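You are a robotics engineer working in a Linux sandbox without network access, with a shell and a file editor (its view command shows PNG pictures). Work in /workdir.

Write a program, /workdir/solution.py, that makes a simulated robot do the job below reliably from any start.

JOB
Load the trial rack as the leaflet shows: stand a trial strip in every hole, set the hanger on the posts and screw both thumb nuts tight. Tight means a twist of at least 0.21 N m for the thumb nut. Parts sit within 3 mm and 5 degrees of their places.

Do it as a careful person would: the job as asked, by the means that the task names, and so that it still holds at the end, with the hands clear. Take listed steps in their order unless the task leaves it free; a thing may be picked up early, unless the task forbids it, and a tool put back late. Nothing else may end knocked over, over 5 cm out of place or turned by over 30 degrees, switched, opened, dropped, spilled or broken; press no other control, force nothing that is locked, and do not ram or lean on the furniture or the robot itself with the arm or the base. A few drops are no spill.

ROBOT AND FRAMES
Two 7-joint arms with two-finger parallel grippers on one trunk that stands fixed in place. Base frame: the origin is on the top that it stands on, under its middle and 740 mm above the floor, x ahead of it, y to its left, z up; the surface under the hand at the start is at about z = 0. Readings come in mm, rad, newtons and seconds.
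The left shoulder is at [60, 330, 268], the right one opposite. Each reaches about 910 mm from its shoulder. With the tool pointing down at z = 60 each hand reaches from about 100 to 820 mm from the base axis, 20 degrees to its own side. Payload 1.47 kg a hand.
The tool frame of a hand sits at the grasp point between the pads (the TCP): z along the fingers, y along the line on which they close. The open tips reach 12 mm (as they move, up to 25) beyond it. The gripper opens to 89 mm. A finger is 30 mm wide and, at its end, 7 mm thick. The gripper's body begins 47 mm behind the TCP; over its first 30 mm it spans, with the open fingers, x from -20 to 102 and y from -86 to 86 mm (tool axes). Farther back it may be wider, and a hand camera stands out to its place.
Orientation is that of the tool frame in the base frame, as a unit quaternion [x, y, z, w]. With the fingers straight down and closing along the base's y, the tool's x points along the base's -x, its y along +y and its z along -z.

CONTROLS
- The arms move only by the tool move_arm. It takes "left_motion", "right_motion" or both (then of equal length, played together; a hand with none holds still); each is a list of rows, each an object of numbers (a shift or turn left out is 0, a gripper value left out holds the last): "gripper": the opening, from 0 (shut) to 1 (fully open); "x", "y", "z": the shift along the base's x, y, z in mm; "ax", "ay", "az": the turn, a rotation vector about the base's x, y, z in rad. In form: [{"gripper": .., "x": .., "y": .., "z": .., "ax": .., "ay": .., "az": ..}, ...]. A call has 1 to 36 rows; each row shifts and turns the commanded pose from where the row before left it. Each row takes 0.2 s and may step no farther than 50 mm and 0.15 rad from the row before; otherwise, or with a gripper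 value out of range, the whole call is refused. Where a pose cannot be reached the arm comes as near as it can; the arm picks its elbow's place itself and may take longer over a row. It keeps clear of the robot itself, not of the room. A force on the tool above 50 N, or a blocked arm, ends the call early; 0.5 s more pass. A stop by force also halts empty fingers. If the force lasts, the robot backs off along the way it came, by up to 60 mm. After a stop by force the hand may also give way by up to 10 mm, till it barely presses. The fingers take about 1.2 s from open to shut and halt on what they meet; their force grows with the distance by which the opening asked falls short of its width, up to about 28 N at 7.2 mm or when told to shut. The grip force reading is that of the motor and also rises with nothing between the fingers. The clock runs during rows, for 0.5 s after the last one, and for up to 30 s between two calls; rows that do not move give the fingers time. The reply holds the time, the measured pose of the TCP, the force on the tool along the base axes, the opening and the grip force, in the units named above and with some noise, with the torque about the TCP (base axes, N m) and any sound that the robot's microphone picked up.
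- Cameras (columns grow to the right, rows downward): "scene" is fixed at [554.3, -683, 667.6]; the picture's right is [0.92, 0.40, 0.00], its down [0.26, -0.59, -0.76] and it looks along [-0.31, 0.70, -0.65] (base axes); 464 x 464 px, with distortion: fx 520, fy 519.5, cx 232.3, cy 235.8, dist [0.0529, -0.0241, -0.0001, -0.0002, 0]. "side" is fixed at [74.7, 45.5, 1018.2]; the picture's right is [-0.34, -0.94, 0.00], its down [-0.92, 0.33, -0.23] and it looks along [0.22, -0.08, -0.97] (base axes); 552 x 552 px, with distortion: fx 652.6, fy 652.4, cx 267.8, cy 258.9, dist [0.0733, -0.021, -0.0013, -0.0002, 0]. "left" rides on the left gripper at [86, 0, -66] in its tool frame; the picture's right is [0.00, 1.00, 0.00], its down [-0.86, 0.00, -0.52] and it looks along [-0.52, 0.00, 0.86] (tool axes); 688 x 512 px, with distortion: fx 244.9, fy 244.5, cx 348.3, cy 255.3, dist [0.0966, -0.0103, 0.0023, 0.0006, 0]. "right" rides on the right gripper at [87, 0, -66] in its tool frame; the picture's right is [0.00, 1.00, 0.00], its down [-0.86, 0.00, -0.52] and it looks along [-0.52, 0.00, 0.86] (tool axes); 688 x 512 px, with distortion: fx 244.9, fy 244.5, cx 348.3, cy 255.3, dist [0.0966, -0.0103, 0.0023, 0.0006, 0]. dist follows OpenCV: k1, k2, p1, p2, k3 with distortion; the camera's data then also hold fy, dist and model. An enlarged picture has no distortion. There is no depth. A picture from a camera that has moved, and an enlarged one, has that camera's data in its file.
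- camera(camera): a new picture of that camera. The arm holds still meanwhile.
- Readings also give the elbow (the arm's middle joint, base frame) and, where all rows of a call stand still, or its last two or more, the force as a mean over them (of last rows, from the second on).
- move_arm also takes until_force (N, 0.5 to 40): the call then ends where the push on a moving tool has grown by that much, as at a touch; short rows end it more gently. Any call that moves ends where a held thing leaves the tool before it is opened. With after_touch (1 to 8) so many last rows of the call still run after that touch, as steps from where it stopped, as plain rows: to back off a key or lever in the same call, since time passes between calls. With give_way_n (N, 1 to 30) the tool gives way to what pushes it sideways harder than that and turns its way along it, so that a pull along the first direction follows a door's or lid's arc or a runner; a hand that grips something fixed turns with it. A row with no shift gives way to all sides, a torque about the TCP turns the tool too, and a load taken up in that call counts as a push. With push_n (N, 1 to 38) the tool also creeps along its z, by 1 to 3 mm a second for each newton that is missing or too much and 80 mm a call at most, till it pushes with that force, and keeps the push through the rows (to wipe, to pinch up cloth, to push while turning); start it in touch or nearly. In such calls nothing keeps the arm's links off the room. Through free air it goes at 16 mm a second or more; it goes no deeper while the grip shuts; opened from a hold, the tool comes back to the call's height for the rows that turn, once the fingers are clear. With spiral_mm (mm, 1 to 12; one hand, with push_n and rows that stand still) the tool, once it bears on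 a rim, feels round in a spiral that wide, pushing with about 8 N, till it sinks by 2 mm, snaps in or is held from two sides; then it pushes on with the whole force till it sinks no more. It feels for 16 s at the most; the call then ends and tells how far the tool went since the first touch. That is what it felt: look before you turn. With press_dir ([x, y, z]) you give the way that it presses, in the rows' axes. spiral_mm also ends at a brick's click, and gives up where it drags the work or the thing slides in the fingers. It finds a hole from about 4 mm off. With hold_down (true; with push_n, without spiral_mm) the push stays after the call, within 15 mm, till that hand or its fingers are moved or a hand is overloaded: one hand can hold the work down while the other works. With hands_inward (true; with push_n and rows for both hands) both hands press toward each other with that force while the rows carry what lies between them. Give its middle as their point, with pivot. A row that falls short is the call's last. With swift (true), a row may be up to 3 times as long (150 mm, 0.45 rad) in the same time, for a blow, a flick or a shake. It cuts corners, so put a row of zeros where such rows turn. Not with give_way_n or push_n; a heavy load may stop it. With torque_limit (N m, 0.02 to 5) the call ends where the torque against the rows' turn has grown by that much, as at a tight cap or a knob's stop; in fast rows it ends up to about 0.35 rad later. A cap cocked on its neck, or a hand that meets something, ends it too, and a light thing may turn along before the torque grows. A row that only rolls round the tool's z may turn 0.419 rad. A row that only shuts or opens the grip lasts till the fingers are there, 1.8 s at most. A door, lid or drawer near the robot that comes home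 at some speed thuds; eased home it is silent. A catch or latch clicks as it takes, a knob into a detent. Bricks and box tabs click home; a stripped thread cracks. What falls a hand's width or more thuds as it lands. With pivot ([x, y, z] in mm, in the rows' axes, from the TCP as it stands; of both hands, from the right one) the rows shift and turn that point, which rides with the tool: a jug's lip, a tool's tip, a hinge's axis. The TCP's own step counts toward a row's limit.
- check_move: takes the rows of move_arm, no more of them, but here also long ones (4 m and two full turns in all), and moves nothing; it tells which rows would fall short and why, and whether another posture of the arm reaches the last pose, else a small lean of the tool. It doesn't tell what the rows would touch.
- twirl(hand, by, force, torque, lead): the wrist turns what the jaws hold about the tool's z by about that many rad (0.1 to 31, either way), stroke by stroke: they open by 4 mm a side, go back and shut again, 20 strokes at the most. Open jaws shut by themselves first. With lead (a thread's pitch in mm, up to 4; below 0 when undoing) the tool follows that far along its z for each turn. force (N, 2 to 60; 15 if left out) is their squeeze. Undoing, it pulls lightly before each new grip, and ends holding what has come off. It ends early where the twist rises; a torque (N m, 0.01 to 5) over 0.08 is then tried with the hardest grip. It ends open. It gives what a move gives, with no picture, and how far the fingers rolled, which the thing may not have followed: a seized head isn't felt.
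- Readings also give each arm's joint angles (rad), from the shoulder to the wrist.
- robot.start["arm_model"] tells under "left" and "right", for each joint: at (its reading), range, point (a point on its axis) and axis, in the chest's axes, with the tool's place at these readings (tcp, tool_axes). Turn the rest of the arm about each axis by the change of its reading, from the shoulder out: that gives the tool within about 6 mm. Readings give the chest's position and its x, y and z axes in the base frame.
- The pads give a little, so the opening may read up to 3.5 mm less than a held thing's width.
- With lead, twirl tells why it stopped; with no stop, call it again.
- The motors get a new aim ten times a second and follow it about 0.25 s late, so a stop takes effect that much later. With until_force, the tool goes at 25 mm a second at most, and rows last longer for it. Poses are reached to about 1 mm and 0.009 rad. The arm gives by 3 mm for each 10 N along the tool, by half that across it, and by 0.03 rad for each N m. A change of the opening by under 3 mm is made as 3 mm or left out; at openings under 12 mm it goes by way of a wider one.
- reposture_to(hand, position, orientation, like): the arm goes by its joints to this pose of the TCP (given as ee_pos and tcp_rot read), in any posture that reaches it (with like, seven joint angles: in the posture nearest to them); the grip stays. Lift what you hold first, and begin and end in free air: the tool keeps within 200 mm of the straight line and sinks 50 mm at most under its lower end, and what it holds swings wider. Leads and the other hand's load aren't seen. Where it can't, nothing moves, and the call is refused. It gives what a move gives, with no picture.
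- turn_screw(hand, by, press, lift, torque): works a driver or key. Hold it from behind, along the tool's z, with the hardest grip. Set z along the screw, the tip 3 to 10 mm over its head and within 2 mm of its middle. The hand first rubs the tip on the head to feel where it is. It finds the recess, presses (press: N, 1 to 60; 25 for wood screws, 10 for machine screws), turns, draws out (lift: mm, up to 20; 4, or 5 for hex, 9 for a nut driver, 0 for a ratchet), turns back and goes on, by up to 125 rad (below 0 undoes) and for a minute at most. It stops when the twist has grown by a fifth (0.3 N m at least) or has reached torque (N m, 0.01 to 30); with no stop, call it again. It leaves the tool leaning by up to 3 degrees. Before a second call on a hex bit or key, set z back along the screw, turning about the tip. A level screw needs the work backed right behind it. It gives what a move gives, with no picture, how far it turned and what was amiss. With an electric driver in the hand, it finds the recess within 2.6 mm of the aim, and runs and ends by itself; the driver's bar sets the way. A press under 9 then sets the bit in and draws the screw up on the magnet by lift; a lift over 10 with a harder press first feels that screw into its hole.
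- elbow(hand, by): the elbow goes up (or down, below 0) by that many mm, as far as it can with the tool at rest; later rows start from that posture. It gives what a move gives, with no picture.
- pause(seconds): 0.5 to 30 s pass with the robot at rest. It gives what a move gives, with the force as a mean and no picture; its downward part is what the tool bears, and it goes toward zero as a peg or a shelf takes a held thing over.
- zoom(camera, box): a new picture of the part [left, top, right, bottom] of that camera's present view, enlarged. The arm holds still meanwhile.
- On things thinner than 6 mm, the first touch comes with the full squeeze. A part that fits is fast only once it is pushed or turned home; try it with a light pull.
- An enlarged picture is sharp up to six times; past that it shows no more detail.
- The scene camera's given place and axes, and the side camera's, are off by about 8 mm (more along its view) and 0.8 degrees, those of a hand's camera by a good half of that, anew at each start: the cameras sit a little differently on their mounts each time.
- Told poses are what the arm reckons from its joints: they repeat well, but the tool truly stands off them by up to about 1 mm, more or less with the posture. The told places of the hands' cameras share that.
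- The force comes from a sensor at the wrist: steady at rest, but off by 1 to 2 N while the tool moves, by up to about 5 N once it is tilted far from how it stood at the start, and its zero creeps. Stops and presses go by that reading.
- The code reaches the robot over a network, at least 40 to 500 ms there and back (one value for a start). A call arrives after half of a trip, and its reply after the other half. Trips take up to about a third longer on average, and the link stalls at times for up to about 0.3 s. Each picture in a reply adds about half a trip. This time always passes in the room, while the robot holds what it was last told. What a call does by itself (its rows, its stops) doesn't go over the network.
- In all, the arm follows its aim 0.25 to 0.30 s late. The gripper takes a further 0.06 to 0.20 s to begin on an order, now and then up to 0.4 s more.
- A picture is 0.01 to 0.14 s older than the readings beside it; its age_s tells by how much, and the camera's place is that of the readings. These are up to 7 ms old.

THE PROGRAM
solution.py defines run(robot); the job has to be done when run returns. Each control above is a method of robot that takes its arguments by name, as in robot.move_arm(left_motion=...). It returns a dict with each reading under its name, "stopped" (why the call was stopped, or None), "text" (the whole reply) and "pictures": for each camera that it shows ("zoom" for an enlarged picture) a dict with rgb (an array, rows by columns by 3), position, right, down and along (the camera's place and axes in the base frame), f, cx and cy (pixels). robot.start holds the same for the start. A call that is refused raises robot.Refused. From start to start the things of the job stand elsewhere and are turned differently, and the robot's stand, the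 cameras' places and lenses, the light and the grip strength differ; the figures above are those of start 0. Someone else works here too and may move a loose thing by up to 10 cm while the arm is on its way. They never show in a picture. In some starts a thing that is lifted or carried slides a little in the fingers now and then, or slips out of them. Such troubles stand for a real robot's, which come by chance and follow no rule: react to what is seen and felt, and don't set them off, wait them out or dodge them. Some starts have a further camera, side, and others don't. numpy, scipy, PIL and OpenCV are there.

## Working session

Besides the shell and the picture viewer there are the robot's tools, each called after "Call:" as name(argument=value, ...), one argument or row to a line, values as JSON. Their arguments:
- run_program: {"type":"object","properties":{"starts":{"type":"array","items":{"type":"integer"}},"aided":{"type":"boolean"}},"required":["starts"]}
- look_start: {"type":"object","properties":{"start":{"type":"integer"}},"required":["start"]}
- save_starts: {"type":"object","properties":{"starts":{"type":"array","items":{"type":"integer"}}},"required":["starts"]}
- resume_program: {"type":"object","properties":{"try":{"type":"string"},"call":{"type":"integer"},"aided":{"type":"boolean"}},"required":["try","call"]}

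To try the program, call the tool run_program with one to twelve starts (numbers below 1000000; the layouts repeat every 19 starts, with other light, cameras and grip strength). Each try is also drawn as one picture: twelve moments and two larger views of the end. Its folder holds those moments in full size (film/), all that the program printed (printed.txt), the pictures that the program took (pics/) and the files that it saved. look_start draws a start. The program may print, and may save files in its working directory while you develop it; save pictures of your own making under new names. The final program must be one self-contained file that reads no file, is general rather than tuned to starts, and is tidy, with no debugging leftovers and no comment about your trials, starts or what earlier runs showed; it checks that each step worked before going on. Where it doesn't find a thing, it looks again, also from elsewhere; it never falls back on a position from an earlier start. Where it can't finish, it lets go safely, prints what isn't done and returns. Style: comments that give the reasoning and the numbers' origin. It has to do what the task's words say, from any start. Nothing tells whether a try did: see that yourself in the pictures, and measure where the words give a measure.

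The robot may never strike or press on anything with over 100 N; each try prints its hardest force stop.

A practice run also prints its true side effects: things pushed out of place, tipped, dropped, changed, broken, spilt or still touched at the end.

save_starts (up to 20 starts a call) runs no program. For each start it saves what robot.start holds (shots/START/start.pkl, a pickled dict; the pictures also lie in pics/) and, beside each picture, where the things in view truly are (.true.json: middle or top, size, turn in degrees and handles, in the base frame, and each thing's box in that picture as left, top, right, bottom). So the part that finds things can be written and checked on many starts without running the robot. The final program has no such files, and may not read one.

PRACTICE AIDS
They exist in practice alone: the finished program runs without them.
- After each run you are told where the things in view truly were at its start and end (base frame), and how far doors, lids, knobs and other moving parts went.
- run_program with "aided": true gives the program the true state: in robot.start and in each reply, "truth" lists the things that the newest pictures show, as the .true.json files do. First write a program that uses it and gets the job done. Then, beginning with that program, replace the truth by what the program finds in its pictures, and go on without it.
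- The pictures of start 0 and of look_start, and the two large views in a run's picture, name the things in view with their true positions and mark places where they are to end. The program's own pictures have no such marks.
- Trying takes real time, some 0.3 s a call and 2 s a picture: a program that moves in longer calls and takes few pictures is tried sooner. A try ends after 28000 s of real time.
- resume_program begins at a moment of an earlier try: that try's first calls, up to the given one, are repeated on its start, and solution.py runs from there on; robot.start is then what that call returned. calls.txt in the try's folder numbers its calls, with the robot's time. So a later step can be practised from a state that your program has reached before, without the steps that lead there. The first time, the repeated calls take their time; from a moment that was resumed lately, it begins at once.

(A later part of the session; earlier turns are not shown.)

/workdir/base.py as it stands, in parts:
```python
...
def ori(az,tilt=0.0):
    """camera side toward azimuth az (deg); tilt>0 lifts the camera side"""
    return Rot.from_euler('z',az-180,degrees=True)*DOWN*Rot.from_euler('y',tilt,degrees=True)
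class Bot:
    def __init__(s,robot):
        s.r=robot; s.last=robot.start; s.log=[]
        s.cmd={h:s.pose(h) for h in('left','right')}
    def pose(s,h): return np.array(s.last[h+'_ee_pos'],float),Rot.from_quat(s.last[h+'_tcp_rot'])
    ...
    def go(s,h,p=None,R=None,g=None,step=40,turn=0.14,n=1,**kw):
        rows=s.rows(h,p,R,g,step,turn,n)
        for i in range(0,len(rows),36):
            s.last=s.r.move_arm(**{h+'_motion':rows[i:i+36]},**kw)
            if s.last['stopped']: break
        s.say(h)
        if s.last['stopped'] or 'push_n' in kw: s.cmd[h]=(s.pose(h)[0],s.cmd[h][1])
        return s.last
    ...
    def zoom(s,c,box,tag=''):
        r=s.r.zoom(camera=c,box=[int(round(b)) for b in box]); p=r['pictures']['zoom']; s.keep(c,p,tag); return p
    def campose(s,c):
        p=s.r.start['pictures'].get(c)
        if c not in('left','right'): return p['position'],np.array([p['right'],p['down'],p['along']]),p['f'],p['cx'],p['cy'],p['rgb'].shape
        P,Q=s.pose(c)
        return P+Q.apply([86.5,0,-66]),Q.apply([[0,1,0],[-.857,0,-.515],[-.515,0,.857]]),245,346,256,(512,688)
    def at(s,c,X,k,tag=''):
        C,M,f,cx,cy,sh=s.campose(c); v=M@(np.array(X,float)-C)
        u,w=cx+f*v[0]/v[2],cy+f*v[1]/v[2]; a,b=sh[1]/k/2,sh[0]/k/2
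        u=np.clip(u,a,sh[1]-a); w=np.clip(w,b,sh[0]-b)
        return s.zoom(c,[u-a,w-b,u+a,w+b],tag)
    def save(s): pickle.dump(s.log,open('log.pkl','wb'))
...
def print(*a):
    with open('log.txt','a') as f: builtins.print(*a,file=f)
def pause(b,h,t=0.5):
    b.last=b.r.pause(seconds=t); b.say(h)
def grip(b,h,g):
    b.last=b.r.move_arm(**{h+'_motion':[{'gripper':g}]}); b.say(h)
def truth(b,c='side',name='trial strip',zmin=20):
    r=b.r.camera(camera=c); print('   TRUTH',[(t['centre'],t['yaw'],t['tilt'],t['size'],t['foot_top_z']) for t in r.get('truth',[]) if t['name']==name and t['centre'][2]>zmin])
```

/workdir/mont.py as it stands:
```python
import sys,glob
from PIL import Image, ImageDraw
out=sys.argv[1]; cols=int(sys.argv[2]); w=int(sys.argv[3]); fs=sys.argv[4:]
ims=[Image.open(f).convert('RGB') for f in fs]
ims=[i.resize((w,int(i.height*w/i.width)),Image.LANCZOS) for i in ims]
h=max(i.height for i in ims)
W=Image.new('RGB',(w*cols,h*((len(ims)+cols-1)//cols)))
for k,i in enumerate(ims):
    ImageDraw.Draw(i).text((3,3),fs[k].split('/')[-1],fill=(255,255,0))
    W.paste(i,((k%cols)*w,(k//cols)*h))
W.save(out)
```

```bash
cd /workdir && d=$(ls -d runs/* | tail -1); sed 's/ q \[[^]]*\]//' $d/log.txt | tr -s ' ' | cut -c1-170; python3 mont.py v/m.png 4 480 $(ls $d/pics/*.png | grep -v 000_ | head -12)
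```

```text
3.2 right [ 350.1 -149.9 299.5] err [ 0.1 0.1 -0.5] [-0.001 -0.001 -0.001] F [0.1, -0.1, -0.3] T [0.01, 0.01, -0.01] op 22.3 0.1 
4.6 right [ 350.3 -149.8 299.7] err [ 0.3 0.2 -0.3] [-0.001 -0.001 0.003] F [0.0, 0.0, -0.2] T [0.0, 0.0, 0.0] op 22.3 0.1 
6.0 right [ 350.3 -149.8 299.7] err [ 0.3 0.2 -0.3] [-0.001 -0.001 0.003] F [0.1, -0.1, -0.2] T [0.01, 0.01, -0.01] op 22.3 0.1 
7.3 right [ 350.3 -149.8 299.7] err [ 0.3 0.2 -0.3] [-0.001 -0.001 0.003] F [-0.2, -0.1, -0.1] T [0.01, -0.02, 0.0] op 22.3 0.0 
8.4 right [ 350.3 -149.8 299.7] err [ 0. 0.2 -0.3] [-0.001 -0.001 0.003] F [0.0, -0.1, -0.2] T [0.02, 0.0, -0.01] op 22.3 0.1 
9.8 right [ 350.3 -149.8 299.7] err [ 0. 0.2 -0.3] [-0.001 -0.001 0.003] F [0.1, -0.1, -0.1] T [0.01, 0.02, 0.0] op 22.3 0.0 
11.0 right [ 350.3 -149.8 299.7] err [-0.3 0.2 -0.3] [-0.001 -0.001 0.003] F [0.0, -0.1, -0.2] T [0.01, 0.0, 0.0] op 22.3 0.1 
12.3 right [ 350.3 -149.8 299.7] err [-0.3 0.2 -0.3] [-0.001 -0.001 0.003] F [0.0, 0.0, -0.1] T [-0.01, 0.0, -0.01] op 22.3 0.1 
13.5 right [ 350.3 -149.8 299.7] err [ 0. 0.2 -0.3] [-0.001 -0.001 0.003] F [0.0, -0.1, -0.1] T [0.01, 0.01, 0.0] op 22.3 0.0 
14.8 right [ 350.3 -149.8 299.7] err [ 0. 0.2 -0.3] [-0.001 -0.001 0.003] F [0.0, -0.1, -0.1] T [0.01, 0.0, 0.0] op 22.3 0.0 
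16.0 right [ 350.3 -149.8 299.7] err [ 0. -0.1 -0.3] [-0.001 -0.001 0.003] F [0.1, -0.2, -0.2] T [0.02, 0.01, 0.0] op 22.3 0.1 
17.4 right [ 350.3 -149.8 299.7] err [ 0. -0.1 -0.3] [-0.001 -0.001 0.003] F [0.0, -0.1, -0.2] T [0.02, 0.0, -0.01] op 22.3 0.0 
18.5 right [ 350.3 -149.8 299.7] err [ 0. 0.2 -0.3] [-0.001 -0.001 0.003] F [0.0, -0.1, -0.2] T [0.01, 0.0, 0.0] op 22.3 0.1 
19.9 right [ 350.3 -149.8 299.7] err [ 0. 0.2 -0.3] [-0.001 -0.001 0.003] F [0.0, -0.1, -0.1] T [0.02, 0.0, -0.01] op 22.3 0.0 
21.1 right [ 350.3 -149.8 299.7] err [0. 0.2 0.2] [-0.001 -0.001 0.003] F [0.0, -0.2, -0.2] T [0.02, 0.0, 0.0] op 22.3 0.1 
22.5 right [ 350.3 -149.8 299.7] err [0. 0.2 0.2] [-0.001 -0.001 0.003] F [0.0, -0.2, -0.1] T [0.02, -0.01, 0.0] op 22.3 0.0 
23.6 right [ 350.5 -149.6 294.1] err [ 0.2 0.4 -0.4] [-0.001 -0.001 0.003] F [-0.1, -0.2, -0.3] T [0.03, -0.03, 0.0] op 22.3 0.1 
25.0 right [ 350.3 -149.6 294.1] err [ 0. 0.4 -0.4] [-0.001 -0.001 0.003] F [-0.2, -0.2, -0.3] T [0.03, -0.03, 0.0] op 22.3 0.1 
26.2 right [ 350.8 -150.5 288.5] err [ 0.5 -0.5 -1. ] [-0.001 -0.001 0.003] F [0.0, 0.0, 0.0] T [-0.01, 0.0, 0.0] op 22.3 0.1 
27.5 right [ 350.9 -150.4 288.9] err [ 0.6 -0.4 -0.6] [-0.001 -0.001 0.003] F [0.0, 0.1, -0.1] T [-0.01, 0.0, 0.0] op 22.3 0.0 
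28.7 right [ 350.8 -150.3 294.4] err [ 0.5 -0.3 -0.1] [-0.001 -0.004 0.003] F [0.1, -0.2, -0.5] T [0.02, 0.0, 0.0] op 22.3 0.0 
30.1 right [ 350.7 -150.4 294.1] err [ 0.4 -0.4 -0.4] [-0.001 -0.001 0.003] F [0.1, -0.1, -0.5] T [0.02, 0.0, 0.0] op 22.3 0.0 
34.4 left [349.6 217.3 200. ] err [-0.4 -0.7 0. ] [ 0.001 -0.003 0.001] F [-0.1, 0.0, 0.0] T [0.01, -0.02, -0.01] op 19.6 0.1 
39.0 left [349.2 217.5 90.4] err [-0.8 -0.5 0.4] [0.001 0.004 0.002] F [-0.5, 0.1, -0.2] T [-0.02, -0.06, -0.01] op 19.6 0.0 
40.9 left [349.5 215.2 34.5] err [-0.5 -0.8 0.5] [ 0.001 0.004 -0.001] F [-0.2, -0.3, 0.1] T [0.04, -0.03, -0.01] op 19.6 0.1 
42.3 left [349.8 214.9 34.7] err [-0.2 -1.1 0.7] [ 0.001 0.001 -0.001] F [-0.3, 0.2, -0.1] T [-0.02, -0.03, -0.01] op 19.6 0.0 
44.5 left [349.8 214.9 34.6] err [-0.2 -1.1 0.6] [ 0.001 0.001 -0.001] F [-0.3, 0.3, 0.0] T [-0.05, -0.03, -0.01] op 4.4 26.0 
47.3 left [349.2 216.1 150. ] err [-0.8 0.1 0. ] [ 0.001 0.004 -0.001] F [-0.2, 0.0, -0.2] T [0.0, -0.03, -0.01] op 4.4 26.0 
50.6 left [349.6 149.9 202.1] err [-0.4 -0.1 0.1] [-0.002 -0.004 0.006] F [-1.0, 0.1, -0.5] T [-0.07, 0.06, 0.16] op 4.4 25.8 
52.0 left [349.3 149.7 201.8] err [-0.7 -0.3 -0.2] [-0. -0. 0.004] F [-1.0, 0.1, -0.7] T [-0.1, 0.06, 0.16] op 4.4 25.4 
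55.3 right [350.9 -99.1 300.3] err [0.9 0.9 0.3] [-0.006 0.004 -0.004] F [0.3, -0.1, 0.0] T [0.02, 0.04, 0.01] op 22.3 0.1 
58.6 right [351. 71.6 296.1] err [1. 1.6 1.1] [-0.003 -0. 0.003] F [0.0, -0.1, 0.0] T [0.01, -0.01, 0.01] op 22.3 0.1 
61.2 right [350.6 130.9 280.2] err [0.6 0.9 0.2] [-0.003 -0. 0.003] F [0.1, 0.2, -0.2] T [-0.03, 0.01, 0.01] op 22.3 0.1 
62.7 right [350.4 131. 256.4] err [0.4 1. 0.4] [-0.003 -0. 0.003] F [0.0, 0.1, 0.0] T [-0.02, -0.02, 0.01] op 22.3 0.0 
64.2 right [350.3 130.9 256.6] err [0.3 0.9 0.6] [-0.003 -0. 0.003] F [-0.1, 0.1, -0.2] T [-0.02, -0.03, 0.01] op 22.3 0.1 
64.2 left [349.3 149.7 201.8] err [-0.7 -0.3 -0.2] [-0. -0. 0.004] F [-1.0, 0.2, -0.3] T [-0.04, 0.06, 0.15] op 4.4 26.0 
65.9 right [349.4 131. 256.2] err [-0.6 1. 0.2] [-0.001 0.001 0.003] F [-2.4, 0.3, 0.1] T [-0.03, 0.08, 0.02] op 4.4 26.4 
65.9 left [350.2 149.8 201.9] err [ 0.2 -0.2 -0.1] [-0. 0. -0.004] F [1.5, -0.2, -0.2] T [-0.04, 0.14, 0.21] op 4.4 26.5 
68.0 left [349.7 149.4 201.9] err [-0.3 -0.6 -0.1] [-0. 0. -0.008] F [-1.2, 0.3, -0.2] T [-0.02, 0.07, 0.19] op 20.0 0.1 
68.0 right [350.4 131.1 256.3] err [0.4 1.1 0.3] [0. 0. 0.003] F [0.0, 0.2, 0.2] T [-0.02, 0.0, 0.0] op 4.4 26.4 
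69.3 left [349.6 210.1 201.6] err [-0.4 0.1 -0.4] [-0. 0. 0.] F [-1.0, 0.0, -0.2] T [-0.04, 0.06, 0.16] op 20.0 0.0 
 TRUTH [([351.0, 130.0, 199.0], -9.0, 90, [90.0, 5.0, 2.0], [154.0, 244.0])]
73.0 left [353.9 160.3 109.5] err [-0.1 0.3 -0.5] [ 0. -0.001 -0.003] F [-0.6, 0.1, -0.1] T [-0.02, -0.06, 0.03] op 88.3 0.0 
74.8 right [366.6 -8.4 240.9] err [ 1.4 -0.1 -0.1] [0.003 0. 0.003] F [0.1, -0.3, 0.1] T [0.04, 0.02, 0.0] op 4.4 26.3 
76.5 right [365.2 -7.2 165.6] err [0. 1.1 0.6] [0. 0. 0.003] F [0.2, -0.1, 0.1] T [0.02, 0.02, 0.0] op 4.4 26.3 
78.0 right [365.3 -7.4 165.9] err [0.1 0.9 0.9] [0. 0. 0.003] F [0.2, -0.1, 0.0] T [0.02, 0.02, 0.0] op 4.4 26.1 
 TRUTH [([366.0, -9.0, 108.0], -129.0, 90, [90.0, 5.0, 2.0], [63.0, 153.0])]
```

View /workdir/v/m.png

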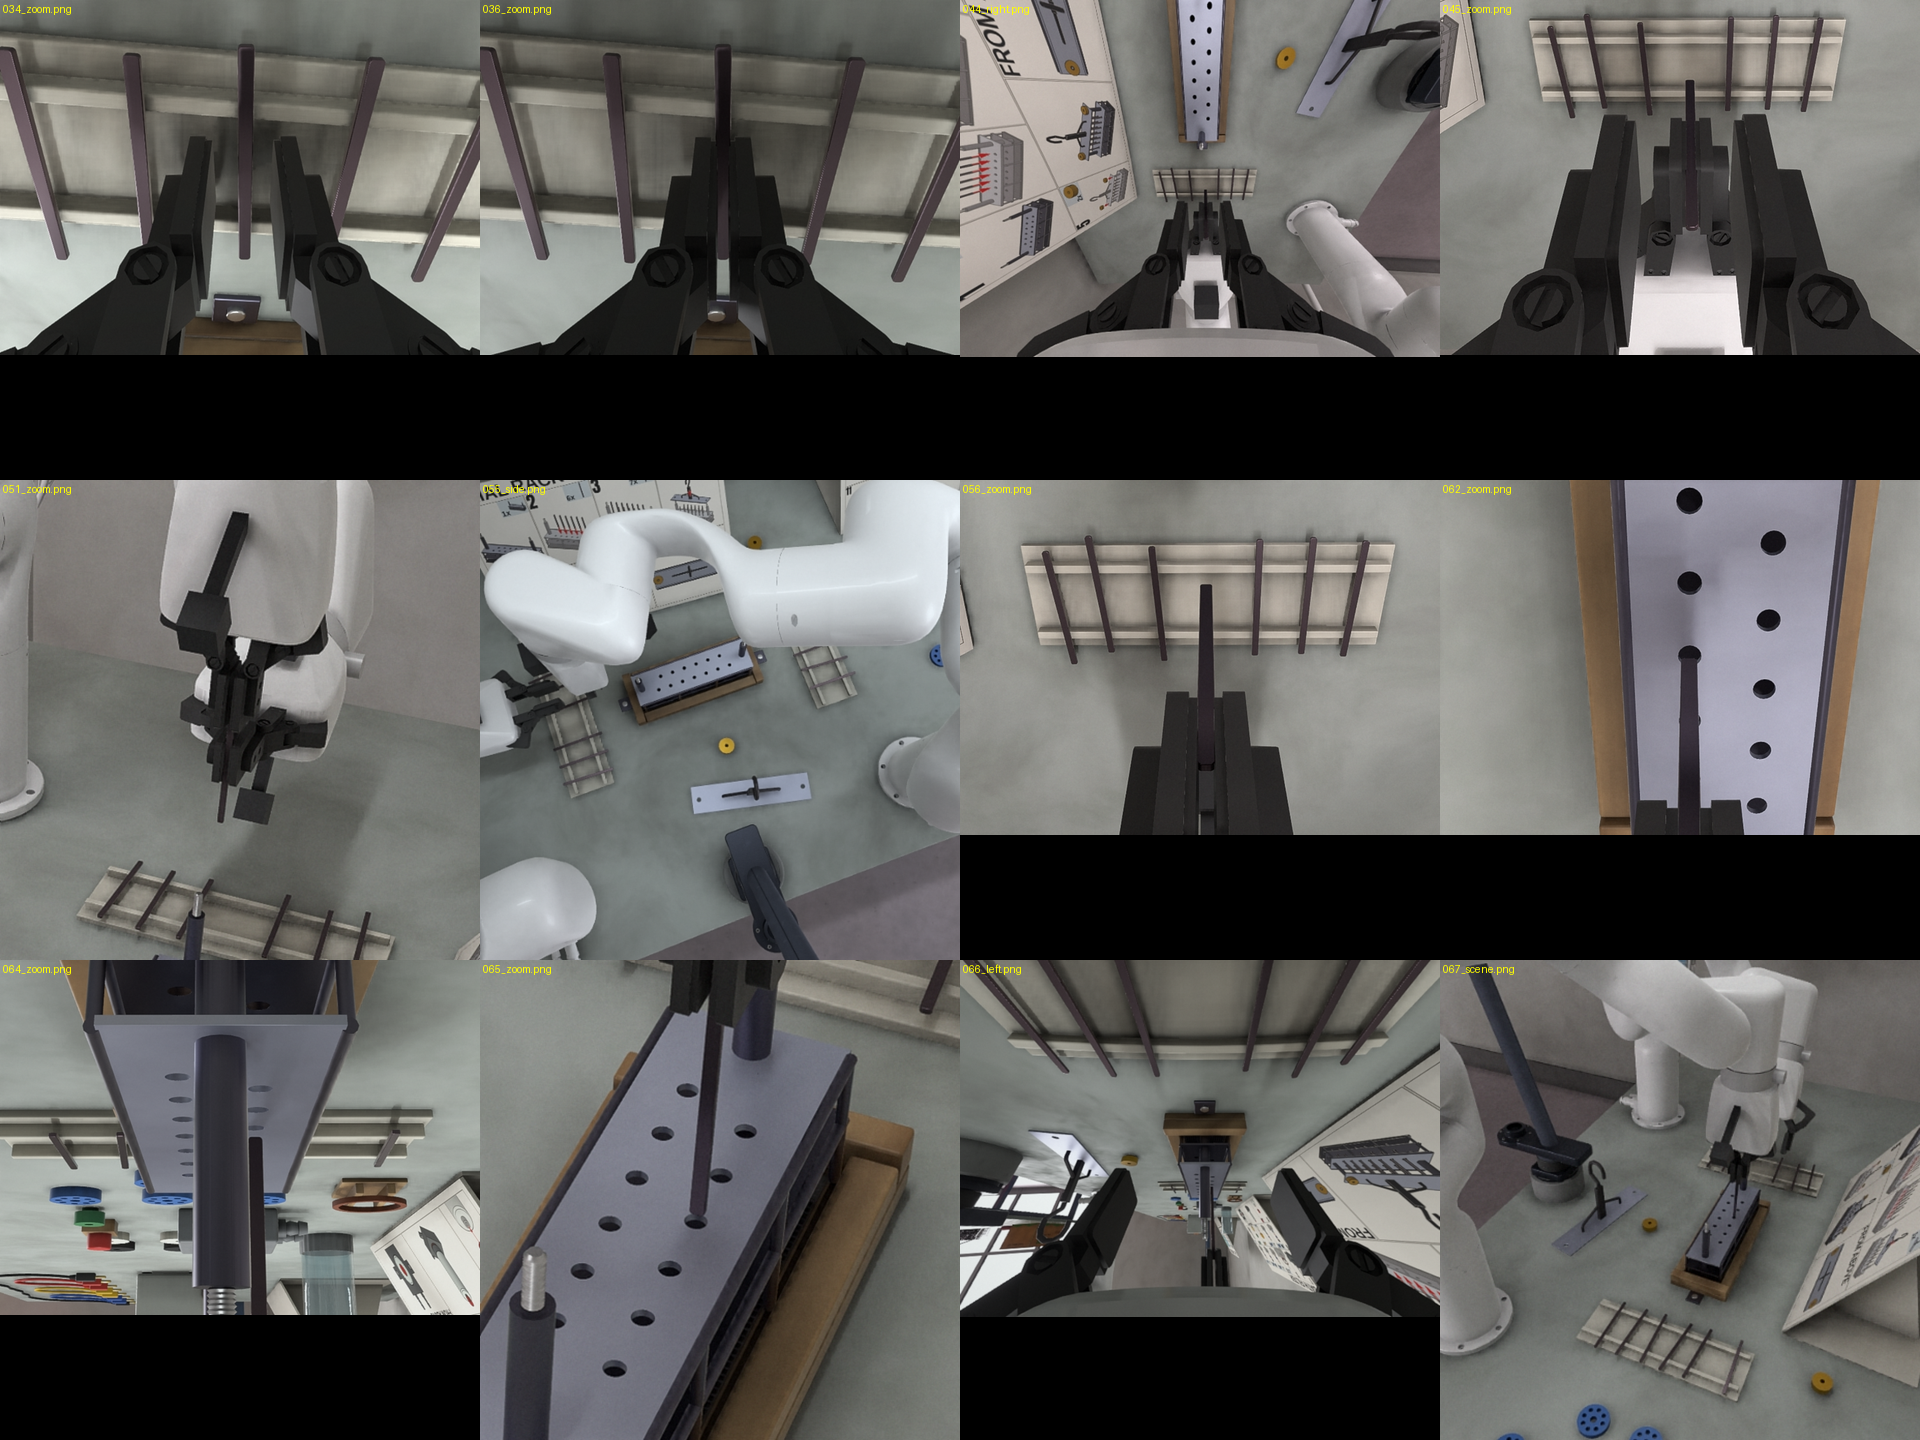

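```bash
cd /workdir && cat base.py > solution.py; cat >> solution.py <<'EOF'
def run(robot):
    b=Bot(robot)
    b.last=robot.pause(seconds=.5)
    try:
        Hh=np.array([365.2,-8.3,60])
        b.cmd['right']=(Hh+[0,0,105],ori(-90))
        for d in [[.3,0,0]]*7+[[-.3,0,0]]*7+[[0,.3,0]]*6+[[0,-.3,0]]*6:
            b.go('right',b.cmd['right'][0]+d)
        print('insertion')
        for o in ((0,0),(1,0),(-1,0),(-2,0),(2,0),(0,1.5),(0,-1.5),(0,3)):
            T=Hh+[o[0],o[1],0]
            b.go('right',T+[0,0,105]); p0=b.cmd['right'][0]
            r=b.go('right',T+[0,0,90],step=1.5,until_force=3)
            if r['stopped']: print(r['stopped'])
            b.at('scene',Hh,6)
            b.go('right',b.cmd['right'][0]*[1,1,0]+[0,0,165])
    finally: b.save()
EOF
sed -i "s/s.cmd={h:s.pose(h) for h in('left','right')}/s.last=s.last if 'left_ee_pos' in s.last else robot.pause(seconds=.5); s.cmd={h:s.pose(h) for h in('left','right')}; s.fixed={c:robot.camera(camera=c)['pictures'][c] for c in('scene',)}/; s/p=s.r.start\['pictures'\].get(c)/p=s.fixed.get(c)/" base.py solution.py
```

```text
(no output)
```

Call:
resume_program(
  try="006_start0",
  call=54,
  aided=true,
)

```text
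start 0: the program ran to its end; ended at 150 s after 60 calls; force stops 0; side effects: trial strip is still touched; picture: runs/007_start0/film.png
truly, at the start (base frame, mm): trial strip middle [250.0, 213.0, 14.0], turned -92.0 degrees; trial strip middle [282.0, 211.0, 14.0], turned -90.0 degrees; trial strip middle [316.0, 212.0, 14.0], turned -89.0 degrees; trial strip middle [350.0, 218.0, 14.0], turned -85.0 degrees; trial strip middle [384.0, 217.0, 14.0], turned -87.0 degrees; trial strip middle [423.0, 209.0, 14.0], turned -86.0 degrees; trial strip middle [452.0, 220.0, 14.0], turned -85.0 degrees; trial strip middle [264.0, -260.0, 14.0], turned -90.0 degrees; trial strip middle [299.0, -258.0, 14.0], turned -93.0 degrees; trial strip middle [333.0, -255.0, 14.0], turned -89.0 degrees; trial strip middle [368.0, -255.0, 14.0], turned -97.0 degrees; trial strip middle [401.0, -253.0, 14.0], turned -95.0 degrees; trial strip middle [454.0, -253.0, 14.0], turned -87.0 degrees; rack hanger middle [124.0, -46.0, 66.0], turned 77.0 degrees; thumb nut middle [217.0, -35.0, 7.0], turned 67.0 degrees; thumb nut middle [572.0, -225.0, 7.0], turned -130.0 degrees
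truly, at the end (base frame, mm): trial strip middle [250.0, 213.0, 14.0], turned -92.0 degrees; trial strip middle [282.0, 211.0, 14.0], turned -90.0 degrees; trial strip middle [316.0, 212.0, 14.0], turned -89.0 degrees; trial strip middle [366.0, -9.0, 107.0], turned 91.0 degrees; trial strip middle [384.0, 217.0, 14.0], turned -87.0 degrees; trial strip middle [423.0, 209.0, 14.0], turned -86.0 degrees; trial strip middle [452.0, 220.0, 14.0], turned -85.0 degrees; trial strip middle [264.0, -260.0, 14.0], turned -90.0 degrees; trial strip middle [299.0, -258.0, 14.0], turned -93.0 degrees; trial strip middle [333.0, -255.0, 14.0], turned -89.0 degrees; trial strip middle [368.0, -255.0, 14.0], turned -97.0 degrees; trial strip middle [401.0, -253.0, 14.0], turned -95.0 degrees; trial strip middle [454.0, -253.0, 14.0], turned -87.0 degrees; rack hanger middle [124.0, -46.0, 66.0], turned 77.0 degrees; thumb nut middle [217.0, -35.0, 7.0], turned 67.0 degrees; thumb nut middle [572.0, -225.0, 7.0], turned -130.0 degrees
```

```bash
cd /workdir && d=$(ls -d runs/* | tail -1); head -26 $d/log.txt | sed 's/ F .*//' | tr -s ' '; tail -n +27 $d/log.txt | sed 's/ q \[[^]]*\]//; s/ T \[[^]]*\]//; s/ stopped.*/ STOP/' | tr -s ' ' | cut -c1-370; python3 mont.py v/m.png 4 350 $(ls $d/pics/*zoom.png | tail -8)
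```

```text
84.0 right [366.2 -7.2 164.9] err [ 0.7 1.1 -0.1] [0. 0. 0.003]
85.1 right [366. -7.2 165.4] err [0.2 1.1 0.4] [0. 0. 0.003]
86.3 right [366. -7.2 165.4] err [-0.1 1.1 0.4] [0. 0. 0.003]
87.4 right [367.7 -7.8 165.2] err [1.3 0.5 0.2] [0. 0. 0.003]
88.5 right [367.6 -7.7 165.3] err [0.9 0.6 0.3] [0. 0. 0.003]
89.6 right [367.6 -7.7 165.2] err [0.6 0.6 0.2] [0. 0. 0.003]
90.7 right [367.6 -7.7 165.2] err [0.3 0.6 0.2] [0. 0. 0.003]
91.9 right [367.6 -7.7 165.2] err [0.6 0.6 0.2] [0. 0. 0.003]
93.0 right [367.6 -7.7 165.2] err [0.9 0.6 0.2] [0. 0. 0.003]
94.1 right [367.6 -7.7 165.2] err [1.2 0.6 0.2] [0. 0. 0.003]
95.3 right [367.6 -7.7 165.2] err [1.5 0.6 0.2] [0. 0. 0.003]
96.4 right [365.9 -7. 165.3] err [0.1 1.3 0.3] [0. 0. 0.003]
97.6 right [366. -7.1 165.3] err [0.5 1.2 0.3] [0. 0. 0.003]
98.7 right [366. -7.1 165.3] err [0.8 1.2 0.3] [0. 0. 0.003]
99.9 right [366. -7.1 165.3] err [0.8 0.9 0.3] [0. 0. 0.003]
101.0 right [366. -7.1 165.3] err [0.8 0.6 0.3] [0. 0. 0.003]
102.1 right [365.5 -6.1 165.1] err [0.3 1.3 0.1] [0. 0. 0.003]
103.2 right [365.6 -6.2 165.1] err [0.4 0.9 0.1] [0. 0. 0.003]
104.3 right [365.6 -6.2 165.1] err [0.4 0.6 0.1] [0. 0. 0.003]
105.5 right [365.6 -6.2 165.1] err [0.4 0.3 0.1] [0. 0. 0.003]
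106.6 right [365.6 -6.2 165.1] err [0.4 0.6 0.1] [0. 0. 0.003]
107.8 right [365.6 -6.2 165.1] err [0.4 0.9 0.1] [0. 0. 0.003]
108.9 right [365.6 -6.2 165.1] err [0.4 1.2 0.1] [0. 0. 0.003]
110.0 right [366.1 -7.3 165.1] err [0.9 0.4 0.1] [0. 0. 0.003]
111.2 right [366.1 -7.3 165.1] err [0.9 0.7 0.1] [0. 0. 0.003]
112.3 right [366.1 -7.3 165.1] err [0.9 1. 0.1] [0. 0. 0.003]
insertion
113.5 right [366.1 -7.3 165.1] err [0.9 1. 0.1] [0. 0. 0.003] F [0.0, -0.2, 0.1] op 4.4 26.0 
116.4 right [365.8 -7.5 150.1] err [0.6 0.8 0.1] [0. 0. 0.003] F [0.2, -0.2, 0.0] op 4.4 26.0 
118.1 right [365.5 -7.8 165.3] err [0.3 0.5 0.3] [0. 0. 0.003] F [0.2, -0.1, -0.5] op 4.4 25.6 
119.2 right [366.4 -7.3 164.9] err [ 0.2 1. -0.1] [0. 0. 0.003] F [0.2, 0.0, -0.5] op 4.4 25.5 
121.0 right [366.6 -7.4 162.5] err [ 0.4 0.9 12.5] [-0.003 -0. 0.003] F [0.2, -0.3, -0.3] op 4.4 26.2 STOP
stopped in row 5 (right hand): the force on the tool changed by as much as was asked; the commanded pose now lies on the row's line, as far along as the tool got
122.7 right [366.9 -7.2 165. ] err [0.3 0.2 0. ] [0. 0. 0.003] F [0.3, 0.1, -0.1] op 4.4 25.7 
123.9 right [364.4 -8.5 164.8] err [ 0.2 -0.2 -0.2] [0. 0. 0.003] F [0.1, -0.3, -0.1] op 4.4 26.6 
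125.6 right [364.7 -8.1 162.8] err [ 0.5 0.2 12.8] [0. 0. 0.003] F [0.2, 0.0, 0.3] op 4.4 26.2 STOP
stopped in row 4 (right hand): the force on the tool changed by as much as was asked; the commanded pose now lies on the row's line, as far along as the tool got
127.3 right [364.7 -7.8 165.1] err [0. 0.3 0.1] [0. 0. 0.003] F [0.3, -0.1, -0.2] op 4.4 26.3 
128.4 right [363.6 -8.6 164.7] err [ 0.4 -0.3 -0.3] [0. 0. 0.003] F [0.1, 0.0, -0.2] op 4.4 26.4 
130.1 right [362.9 -8.6 162.8] err [-0.3 -0.3 12.8] [0. 0. 0.003] F [0.0, 0.0, 0.6] op 4.4 25.9 STOP
stopped in row 4 (right hand): the force on the tool changed by as much as was asked; the commanded pose now lies on the row's line, as far along as the tool got
131.9 right [363. -8.8 165. ] err [ 0.1 -0.2 0. ] [0. 0. 0.003] F [0.1, -0.1, 0.1] op 4.4 26.2 
133.0 right [367.2 -8.2 164.7] err [ 0. 0.1 -0.3] [0. 0. 0.003] F [-0.1, 0.0, 0.1] op 4.4 26.4 
134.7 right [367.3 -7.8 162.8] err [ 0.1 0.5 12.8] [0. 0. 0.003] F [-0.1, 0.0, 0.5] op 4.4 26.1 STOP
stopped in row 4 (right hand): the force on the tool changed by as much as was asked; the commanded pose now lies on the row's line, as far along as the tool got
136.4 right [367.4 -7.9 165. ] err [ 0.1 -0.1 0. ] [0. 0. 0.003] F [0.4, -0.1, 0.0] op 4.4 26.0 
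137.6 right [364.7 -7.6 164.8] err [-0.5 -0.8 -0.2] [0. 0. 0.003] F [0.2, -0.1, 0.1] op 4.4 26.0 
139.4 right [365.1 -7.5 162.8] err [-0.1 -0.7 12.8] [0. 0. 0.003] F [-0.1, -0.1, 0.5] op 4.4 26.1 STOP
stopped in row 4 (right hand): the force on the tool changed by as much as was asked; the commanded pose now lies on the row's line, as far along as the tool got
141.1 right [365.3 -7.4 164.9] err [ 0.2 0.1 -0.1] [0. 0. 0.003] F [0.2, -0.2, 0.3] op 4.4 26.3 
142.2 right [365.1 -9.8 164.5] err [-0.1 0. -0.5] [0. 0. 0.003] F [0.3, -0.3, -0.1] op 4.4 26.0 
144.0 right [365.4 -9.2 162.8] err [ 0.2 0.6 12.8] [0. 0. 0.003] F [-0.3, 0.1, 0.3] op 4.4 26.3 STOP
stopped in row 4 (right hand): the force on the tool changed by as much as was asked; the commanded pose now lies on the row's line, as far along as the tool got
145.7 right [365.5 -9.3 165. ] err [ 0.1 -0.1 0. ] [0. 0. 0.003] F [0.0, -0.2, -0.1] op 4.4 25.9 
146.8 right [365.3 -5.6 164.6] err [ 0.1 -0.3 -0.4] [-0.003 -0. 0.003] F [0.2, -0.1, 0.0] op 4.4 26.0 
148.4 right [365.3 -5.6 162.6] err [ 0.1 -0.3 12.6] [0. 0. 0.003] F [0.0, -0.2, -0.1] op 4.4 26.2 STOP
stopped in row 3 (right hand): the force on the tool changed by as much as was asked; the commanded pose now lies on the row's line, as far along as the tool got
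150.1 right [365.2 -5.9 165. ] err [-0.1 -0.3 0. ] [0. 0. 0.003] F [0.0, -0.1, -0.1] op 4.4 26.1 
```

```bash
cd /workdir && cat base.py > solution.py; cat >> solution.py <<'EOF'
def run(robot):
    b=Bot(robot)
    b.last=robot.pause(seconds=.5)
    try:
        Hh=np.array([365.2,-8.3,60])
        b.cmd['right']=(Hh+[0,0,105],ori(-90))
        for o,f,s in (((1,0),2,2),((-1.5,1),2,2),((0,-2),3,3),((1.5,1.5),3,3),((-1,-1),1.5,2),((1,1),4,2)):
            T=Hh+[o[0],o[1],0]
            b.go('right',b.cmd['right'][0]*[1,1,0]+[0,0,168],step=10)
            b.go('right',T+[0,0,105])
            b.at('right',Hh,4); truth(b,'scene')
            r=b.go('right',n=3,push_n=f,spiral_mm=s)
            print([l for l in r['text'].split('\n') if not l.startswith(('left','right','chest','clock'))])
            truth(b,'scene')
        grip(b,'right',.14)
        b.go('right',b.cmd['right'][0]+[0,0,60],step=10)
        b.at('scene',Hh+[0,0,20],6); b.at('right',Hh+[0,0,20],4);truth(b,'scene')
        b.go('right',[365,78,160]); b.at('right',Hh+[0,0,20],6)
    finally: b.save()
EOF
```

```text
(no output)
```

Call:
resume_program(
  try="006_start0",
  call=54,
  aided=true,
)

```text
start 0: the program ran to its end; ended at 219 s after 45 calls; force stops 0; side effects: none; picture: runs/008_start0/film.png
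truly, at the start (base frame, mm): trial strip middle [250.0, 213.0, 14.0], turned -92.0 degrees; trial strip middle [282.0, 211.0, 14.0], turned -90.0 degrees; trial strip middle [316.0, 212.0, 14.0], turned -89.0 degrees; trial strip middle [350.0, 218.0, 14.0], turned -85.0 degrees; trial strip middle [384.0, 217.0, 14.0], turned -87.0 degrees; trial strip middle [423.0, 209.0, 14.0], turned -86.0 degrees; trial strip middle [452.0, 220.0, 14.0], turned -85.0 degrees; trial strip middle [264.0, -260.0, 14.0], turned -90.0 degrees; trial strip middle [299.0, -258.0, 14.0], turned -93.0 degrees; trial strip middle [333.0, -255.0, 14.0], turned -89.0 degrees; trial strip middle [368.0, -255.0, 14.0], turned -97.0 degrees; trial strip middle [401.0, -253.0, 14.0], turned -95.0 degrees; trial strip middle [454.0, -253.0, 14.0], turned -87.0 degrees; rack hanger middle [124.0, -46.0, 66.0], turned 77.0 degrees; thumb nut middle [217.0, -35.0, 7.0], turned 67.0 degrees; thumb nut middle [572.0, -225.0, 7.0], turned -130.0 degrees
truly, at the end (base frame, mm): trial strip middle [250.0, 213.0, 14.0], turned -92.0 degrees; trial strip middle [282.0, 211.0, 14.0], turned -90.0 degrees; trial strip middle [316.0, 212.0, 14.0], turned -89.0 degrees; trial strip middle [364.0, -56.0, 61.0], turned -91.0 degrees; trial strip middle [384.0, 217.0, 14.0], turned -87.0 degrees; trial strip middle [423.0, 209.0, 14.0], turned -86.0 degrees; trial strip middle [452.0, 220.0, 14.0], turned -85.0 degrees; trial strip middle [264.0, -260.0, 14.0], turned -90.0 degrees; trial strip middle [299.0, -258.0, 14.0], turned -93.0 degrees; trial strip middle [333.0, -255.0, 14.0], turned -89.0 degrees; trial strip middle [368.0, -255.0, 14.0], turned -97.0 degrees; trial strip middle [401.0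, -253.0, 14.0], turned -95.0 degrees; trial strip middle [454.0, -253.0, 14.0], turned -87.0 degrees; rack hanger middle [124.0, -46.0, 66.0], turned 77.0 degrees; thumb nut middle [217.0, -35.0, 7.0], turned 67.0 degrees; thumb nut middle [572.0, -225.0, 7.0], turned -130.0 degrees
```

```bash
cd /workdir && d=$(ls -d runs/* | tail -1); cat $d/log.txt | sed 's/ q \[[^]]*\]//; s/ T \[[^]]*\]//; s/ stopped.*/ STOP/' | tr -s ' ' | cut -c1-270; python3 mont.py v/m.png 3 500 $(ls $d/pics/*zoom.png | tail -3)
```

```text
84.0 right [365.2 -7.6 168. ] err [0. 0.7 0. ] [0. 0. 0.003] F [0.1, -0.1, -0.1] op 4.4 26.4 
85.1 right [367.2 -8. 165.3] err [1. 0.3 0.3] [0. 0. 0.003] F [-0.1, -0.1, 0.2] op 4.4 25.6 
 TRUTH [([368.0, -9.0, 108.0], -164.0, 90, [90.0, 5.0, 2.0], [63.0, 153.0])]
99.2 right [366.6 -5.9 117.7] err [ 0.4 2.4 -47.3] [-0.004 0.013 0.001] F [-0.2, -0.6, 0.8] op 4.4 25.7 {'the right tool went since the first touch': [-0.7, 1.9, -45.1]}
['the right tool went since the first touch: [-0.7, 1.9, -45.1]']
 TRUTH [([367.0, -8.0, 60.0], 68.0, 92, [90.0, 5.0, 2.0], [15.0, 105.0])]
101.9 right [366.6 -6.1 168.1] err [ 0. -0.2 0.1] [-0.003 0.011 0.001] F [0.3, -0.2, 0.0] op 4.4 25.9 
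103.1 right [363.3 -6.9 166. ] err [-0.4 0.4 1. ] [-0.003 0.011 0.001] F [0.0, -0.1, 0.1] op 4.4 26.4 
 TRUTH [([363.0, -10.0, 108.0], 71.0, 92, [90.0, 5.0, 2.0], [63.0, 153.0])]
122.3 right [364.6 -9. 162. ] err [ 0.9 -1.7 -3. ] [ 0.003 0.008 -0.011] F [0.0, 0.6, 2.7] op 4.4 25.9 {'the right tool went since the first touch': [0.9, -2.2, -0.4]}
['the right tool went since the first touch: [0.9, -2.2, -0.4]']
 TRUTH [([365.0, -11.0, 105.0], 58.0, 91, [90.0, 5.0, 2.0], [60.0, 150.0])]
124.0 right [363.5 -9.1 167.4] err [-1.1 -0.1 -0.6] [-0.001 0.013 -0.003] F [-0.1, -0.1, -0.2] op 4.4 26.2 
125.2 right [364.8 -9.8 164.5] err [-0.4 0.5 -0.5] [-0.003 0.014 -0.003] F [0.1, -0.3, -0.2] op 4.4 26.2 
 TRUTH [([365.0, -11.0, 107.0], 51.0, 91, [90.0, 5.0, 2.0], [62.0, 152.0])]
144.2 right [365.4 -7.8 161.3] err [ 0.2 2.5 -3.7] [-0. 0.011 -0.02 ] F [-0.3, 0.0, 3.1] op 4.4 26.4 {'the right tool went since the first touch': [-0.2, 2.8, -1.0]}
['the right tool went since the first touch: [-0.2, 2.8, -1.0]']
 TRUTH [([365.0, -10.0, 105.0], 64.0, 91, [90.0, 5.0, 2.0], [60.0, 150.0])]
145.9 right [364.8 -7.8 166.2] err [-0.6 0. -1.8] [-0.001 0.01 -0.003] F [0.0, -0.4, 0.2] op 4.4 25.5 
147.0 right [366.7 -7.1 163.6] err [ 0. -0.3 -1.4] [-0. 0.011 -0.003] F [0.0, -0.1, 0.0] op 4.4 26.2 
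 TRUTH [([367.0, -9.0, 107.0], 68.0, 91, [90.0, 5.0, 2.0], [62.0, 152.0])]
160.5 right [364.4 -6.3 116.4] err [ -2.3 0.5 -48.6] [-0.006 -0.003 -0.003] F [0.1, -0.2, 2.3] op 4.4 26.7 {'the right tool went since the first touch': [-2.7, 0.3, -45.1]}
['the right tool went since the first touch: [-2.7, 0.3, -45.1]']
 TRUTH [([366.0, -8.0, 60.0], 111.0, 91, [90.0, 5.0, 2.0], [15.0, 105.0])]
163.2 right [363.9 -6.2 166.5] err [-0.5 0.1 -1.5] [-0.007 -0.001 -0.003] F [0.0, -0.3, 0.0] op 4.4 26.5 
164.5 right [364.2 -9.5 163.5] err [ 0. -0.2 -1.5] [-0.004 -0.001 -0.003] F [-0.1, -0.1, 0.0] op 4.4 25.5 
 TRUTH [([365.0, -11.0, 107.0], 111.0, 91, [90.0, 5.0, 2.0], [62.0, 152.0])]
187.5 right [365.2 -9. 116. ] err [ 1. 0.3 -49. ] [-0.01 0.001 0.003] F [-0.1, -0.3, 0.2] op 4.4 26.0 {'the right tool went since the first touch': [0.8, 0.4, -45.1]}
['the right tool went since the first touch: [0.8, 0.4, -45.1]']
 TRUTH [([366.0, -10.0, 60.0], -97.0, 89, [90.0, 5.0, 2.0], [15.0, 105.0])]
190.3 right [364.8 -9.5 168.1] err [-0.4 -0.5 0.1] [-0.008 0.003 0.003] F [0.0, -0.2, -0.1] op 4.4 26.3 
191.4 right [366. -7.3 165.2] err [-0.2 0. 0.2] [-0.01 0.001 0.001] F [-0.4, -0.3, 0.3] op 4.4 26.0 
 TRUTH [([367.0, -8.0, 109.0], -102.0, 89, [90.0, 5.0, 2.0], [64.0, 154.0])]
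210.7 right [368. -6.2 159.6] err [ 1.8 1.1 -5.4] [-0. 0.003 -0.013] F [-2.2, 0.4, 5.6] op 4.8 26.7 {'the right tool went since the first touch': [1.8, 0.9, -1.1]}
['the right tool went since the first touch: [1.8, 0.9, -1.1]']
 TRUTH [([368.0, -7.0, 105.0], -4.0, 90, [90.0, 5.0, 2.0], [60.0, 150.0])]
213.0 right [367.7 -6.3 159.6] err [-0.3 -0.1 0. ] [-0. 0.006 -0.013] F [-0.1, -0.3, 0.4] op 12.0 0.0 
215.2 right [368.4 -8. 217.6] err [ 0.4 -1.8 -2. ] [-0.01 0.001 0.006] F [0.0, -0.1, 0.1] op 12.0 0.0 
 TRUTH [([364.0, -56.0, 61.0], -91.0, 0, [90.0, 5.0, 2.0], [60.0, 62.0])]
218.4 right [365.2 76.8 157.3] err [ 0.2 -1.2 -2.7] [-0.013 0.004 0.006] F [-0.2, -0.2, 0.3] op 12.0 0.0 
```

View /workdir/v/m.png

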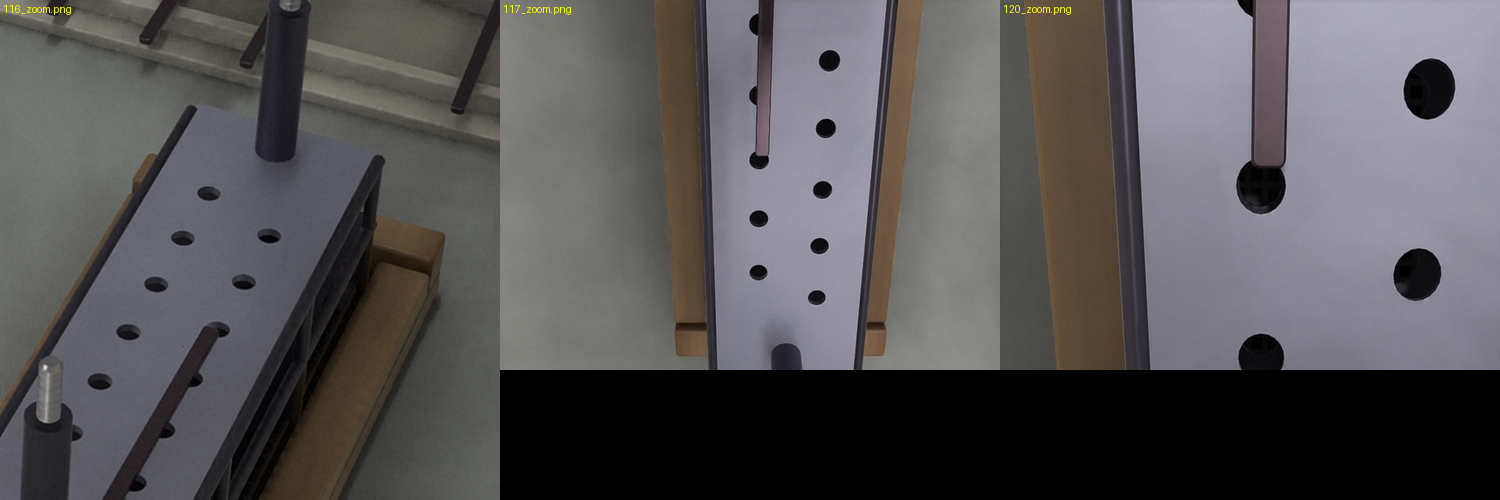

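```bash
cd /workdir && cat base.py > solution.py; cat >> solution.py <<'EOF'
def run(robot):
    b=Bot(robot)
    rng=np.random.default_rng(0)
    out=[]
    try:
        T=np.array([365.2,-8.3,175])
        b.cmd['right']=(T-[0,0,10],ori(-90))
        b.go('right',T)
        for mode in range(5):
          for k in range(9):
            o=np.r_[rng.uniform(-.7,.7,2),0]
            up,st,kw=[(3,1.5,{}),(6,1.5,dict(until_force=3)),(4,.5,dict(until_force=3)),(12,3,dict(until_force=3)),(2.2,1.1,dict(until_force=3))][mode]
            rows=b.rows('right',T+o+[0,0,up])+b.rows('right')+b.rows('right',T+o,step=st+.001)
            b.last=robot.move_arm(right_motion=rows,**kw)
            p=b.zoom('right',[300,200,400,280])
            tip=p['position']+np.array([p['right'],p['down'],p['along']]).T@[0,-12,188]
            out.append((mode,o,b.pose('right')[0]-T-o,tip-T-o+[0,0,101],b.last['right_joint angles']))
    finally: pickle.dump(out,open('out.pkl','wb'))
EOF
```

```text
(no output)
```

Call:
resume_program(
  try="006_start0",
  call=54,
)

```text
start 0: the program ran to its end; ended at 208 s after 92 calls; force stops 0; side effects: trial strip is still touched; picture: runs/009_start0/film.png
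truly, at the start (base frame, mm): trial strip middle [250.0, 213.0, 14.0], turned -92.0 degrees; trial strip middle [282.0, 211.0, 14.0], turned -90.0 degrees; trial strip middle [316.0, 212.0, 14.0], turned -89.0 degrees; trial strip middle [350.0, 218.0, 14.0], turned -85.0 degrees; trial strip middle [384.0, 217.0, 14.0], turned -87.0 degrees; trial strip middle [423.0, 209.0, 14.0], turned -86.0 degrees; trial strip middle [452.0, 220.0, 14.0], turned -85.0 degrees; trial strip middle [264.0, -260.0, 14.0], turned -90.0 degrees; trial strip middle [299.0, -258.0, 14.0], turned -93.0 degrees; trial strip middle [333.0, -255.0, 14.0], turned -89.0 degrees; trial strip middle [368.0, -255.0, 14.0], turned -97.0 degrees; trial strip middle [401.0, -253.0, 14.0], turned -95.0 degrees; trial strip middle [454.0, -253.0, 14.0], turned -87.0 degrees; rack hanger middle [124.0, -46.0, 66.0], turned 77.0 degrees; thumb nut middle [217.0, -35.0, 7.0], turned 67.0 degrees; thumb nut middle [572.0, -225.0, 7.0], turned -130.0 degrees
truly, at the end (base frame, mm): trial strip middle [250.0, 213.0, 14.0], turned -92.0 degrees; trial strip middle [282.0, 211.0, 14.0], turned -90.0 degrees; trial strip middle [316.0, 212.0, 14.0], turned -89.0 degrees; trial strip middle [366.0, -9.0, 117.0], turned -173.0 degrees; trial strip middle [384.0, 217.0, 14.0], turned -87.0 degrees; trial strip middle [423.0, 209.0, 14.0], turned -86.0 degrees; trial strip middle [452.0, 220.0, 14.0], turned -85.0 degrees; trial strip middle [264.0, -260.0, 14.0], turned -90.0 degrees; trial strip middle [299.0, -258.0, 14.0], turned -93.0 degrees; trial strip middle [333.0, -255.0, 14.0], turned -89.0 degrees; trial strip middle [368.0, -255.0, 14.0], turned -97.0 degrees; trial strip middle [401.0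, -253.0, 14.0], turned -95.0 degrees; trial strip middle [454.0, -253.0, 14.0], turned -87.0 degrees; rack hanger middle [124.0, -46.0, 66.0], turned 77.0 degrees; thumb nut middle [217.0, -35.0, 7.0], turned 67.0 degrees; thumb nut middle [572.0, -225.0, 7.0], turned -130.0 degrees
```

```bash
cd /workdir && d=$(ls -d runs/* | tail -1); python3 -c "
from geo import *
o=pickle.load(open('$d/out.pkl','rb'))
for m in range(5):
    a=[x for x in o if x[0]==m]
    print(m,'cmd x',np.array([x[1][0] for x in a]))
    print('  tcp ex',np.array([x[2][0] for x in a]),'tip ex',np.array([x[3][0] for x in a]))
    print('  tcp',np.mean([x[2] for x in a],0),np.std([x[2] for x in a],0),'tip',np.mean([x[3] for x in a],0),np.std([x[3] for x in a],0))
"
```

```text
0 cmd x [ 0.19 -0.64  0.44  0.15  0.06  0.44  0.5   0.32  0.51]
  tcp ex [0.61 0.44 0.46 0.45 0.74 0.76 0.7  0.88 0.79] tip ex [0.56 0.31 0.65 0.66 0.85 0.67 0.59 0.87 0.86]
  tcp [0.65 0.64 0.28] [0.15 0.11 0.26] tip [0.67 1.46 0.01] [0.17 0.14 0.29]
1 cmd x [-0.28 -0.66  0.24  0.16  0.7   0.26  0.26 -0.51  0.04]
  tcp ex [1.08 0.76 0.86 0.64 0.9  0.94 0.44 0.91 0.66] tip ex [1.15 0.67 0.36 0.65 1.12 0.69 0.45 0.92 0.65]
  tcp [0.8  0.68 0.12] [0.18 0.24 0.29] tip [ 0.74  1.36 -0.08] [0.26 0.18 0.22]
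2 cmd x [-0.02  0.61  0.1   0.13 -0.15 -0.38 -0.58  0.4   0.53]
  tcp ex [0.82 0.39 0.5  0.77 0.35 0.18 0.38 0.6  0.27] tip ex [0.47 0.3  0.41 0.68 0.54 0.47 0.19 0.77 0.34]
  tcp [0.47 0.47 0.24] [0.2  0.18 0.27] tip [ 0.46  1.29 -0.1 ] [0.17 0.17 0.23]
3 cmd x [-0.23 -0.07 -0.38 -0.13 -0.57 -0.28 -0.42 -0.19  0.18]
  tcp ex [0.93 0.37 0.48 0.53 0.37 0.18 0.52 0.59 0.22] tip ex [1.   0.5  0.56 0.64 0.08 0.09 0.43 0.72 0.32]
  tcp [0.47 0.55 0.12] [0.21 0.23 0.17] tip [ 0.48  1.2  -0.22] [0.28 0.16 0.15]
4 cmd x [-0.08 -0.    0.17  0.63  0.36  0.04 -0.12  0.3  -0.54]
  tcp ex [0.68 0.5  0.73 0.77 1.04 1.16 0.32 0.7  0.64] tip ex [0.72 0.25 0.66 0.72 1.09 0.93 0.18 0.75 0.61]
  tcp [ 0.73  0.44 -0.03] [0.24 0.17 0.08] tip [ 0.66  1.23 -0.36] [0.27 0.17 0.15]
```

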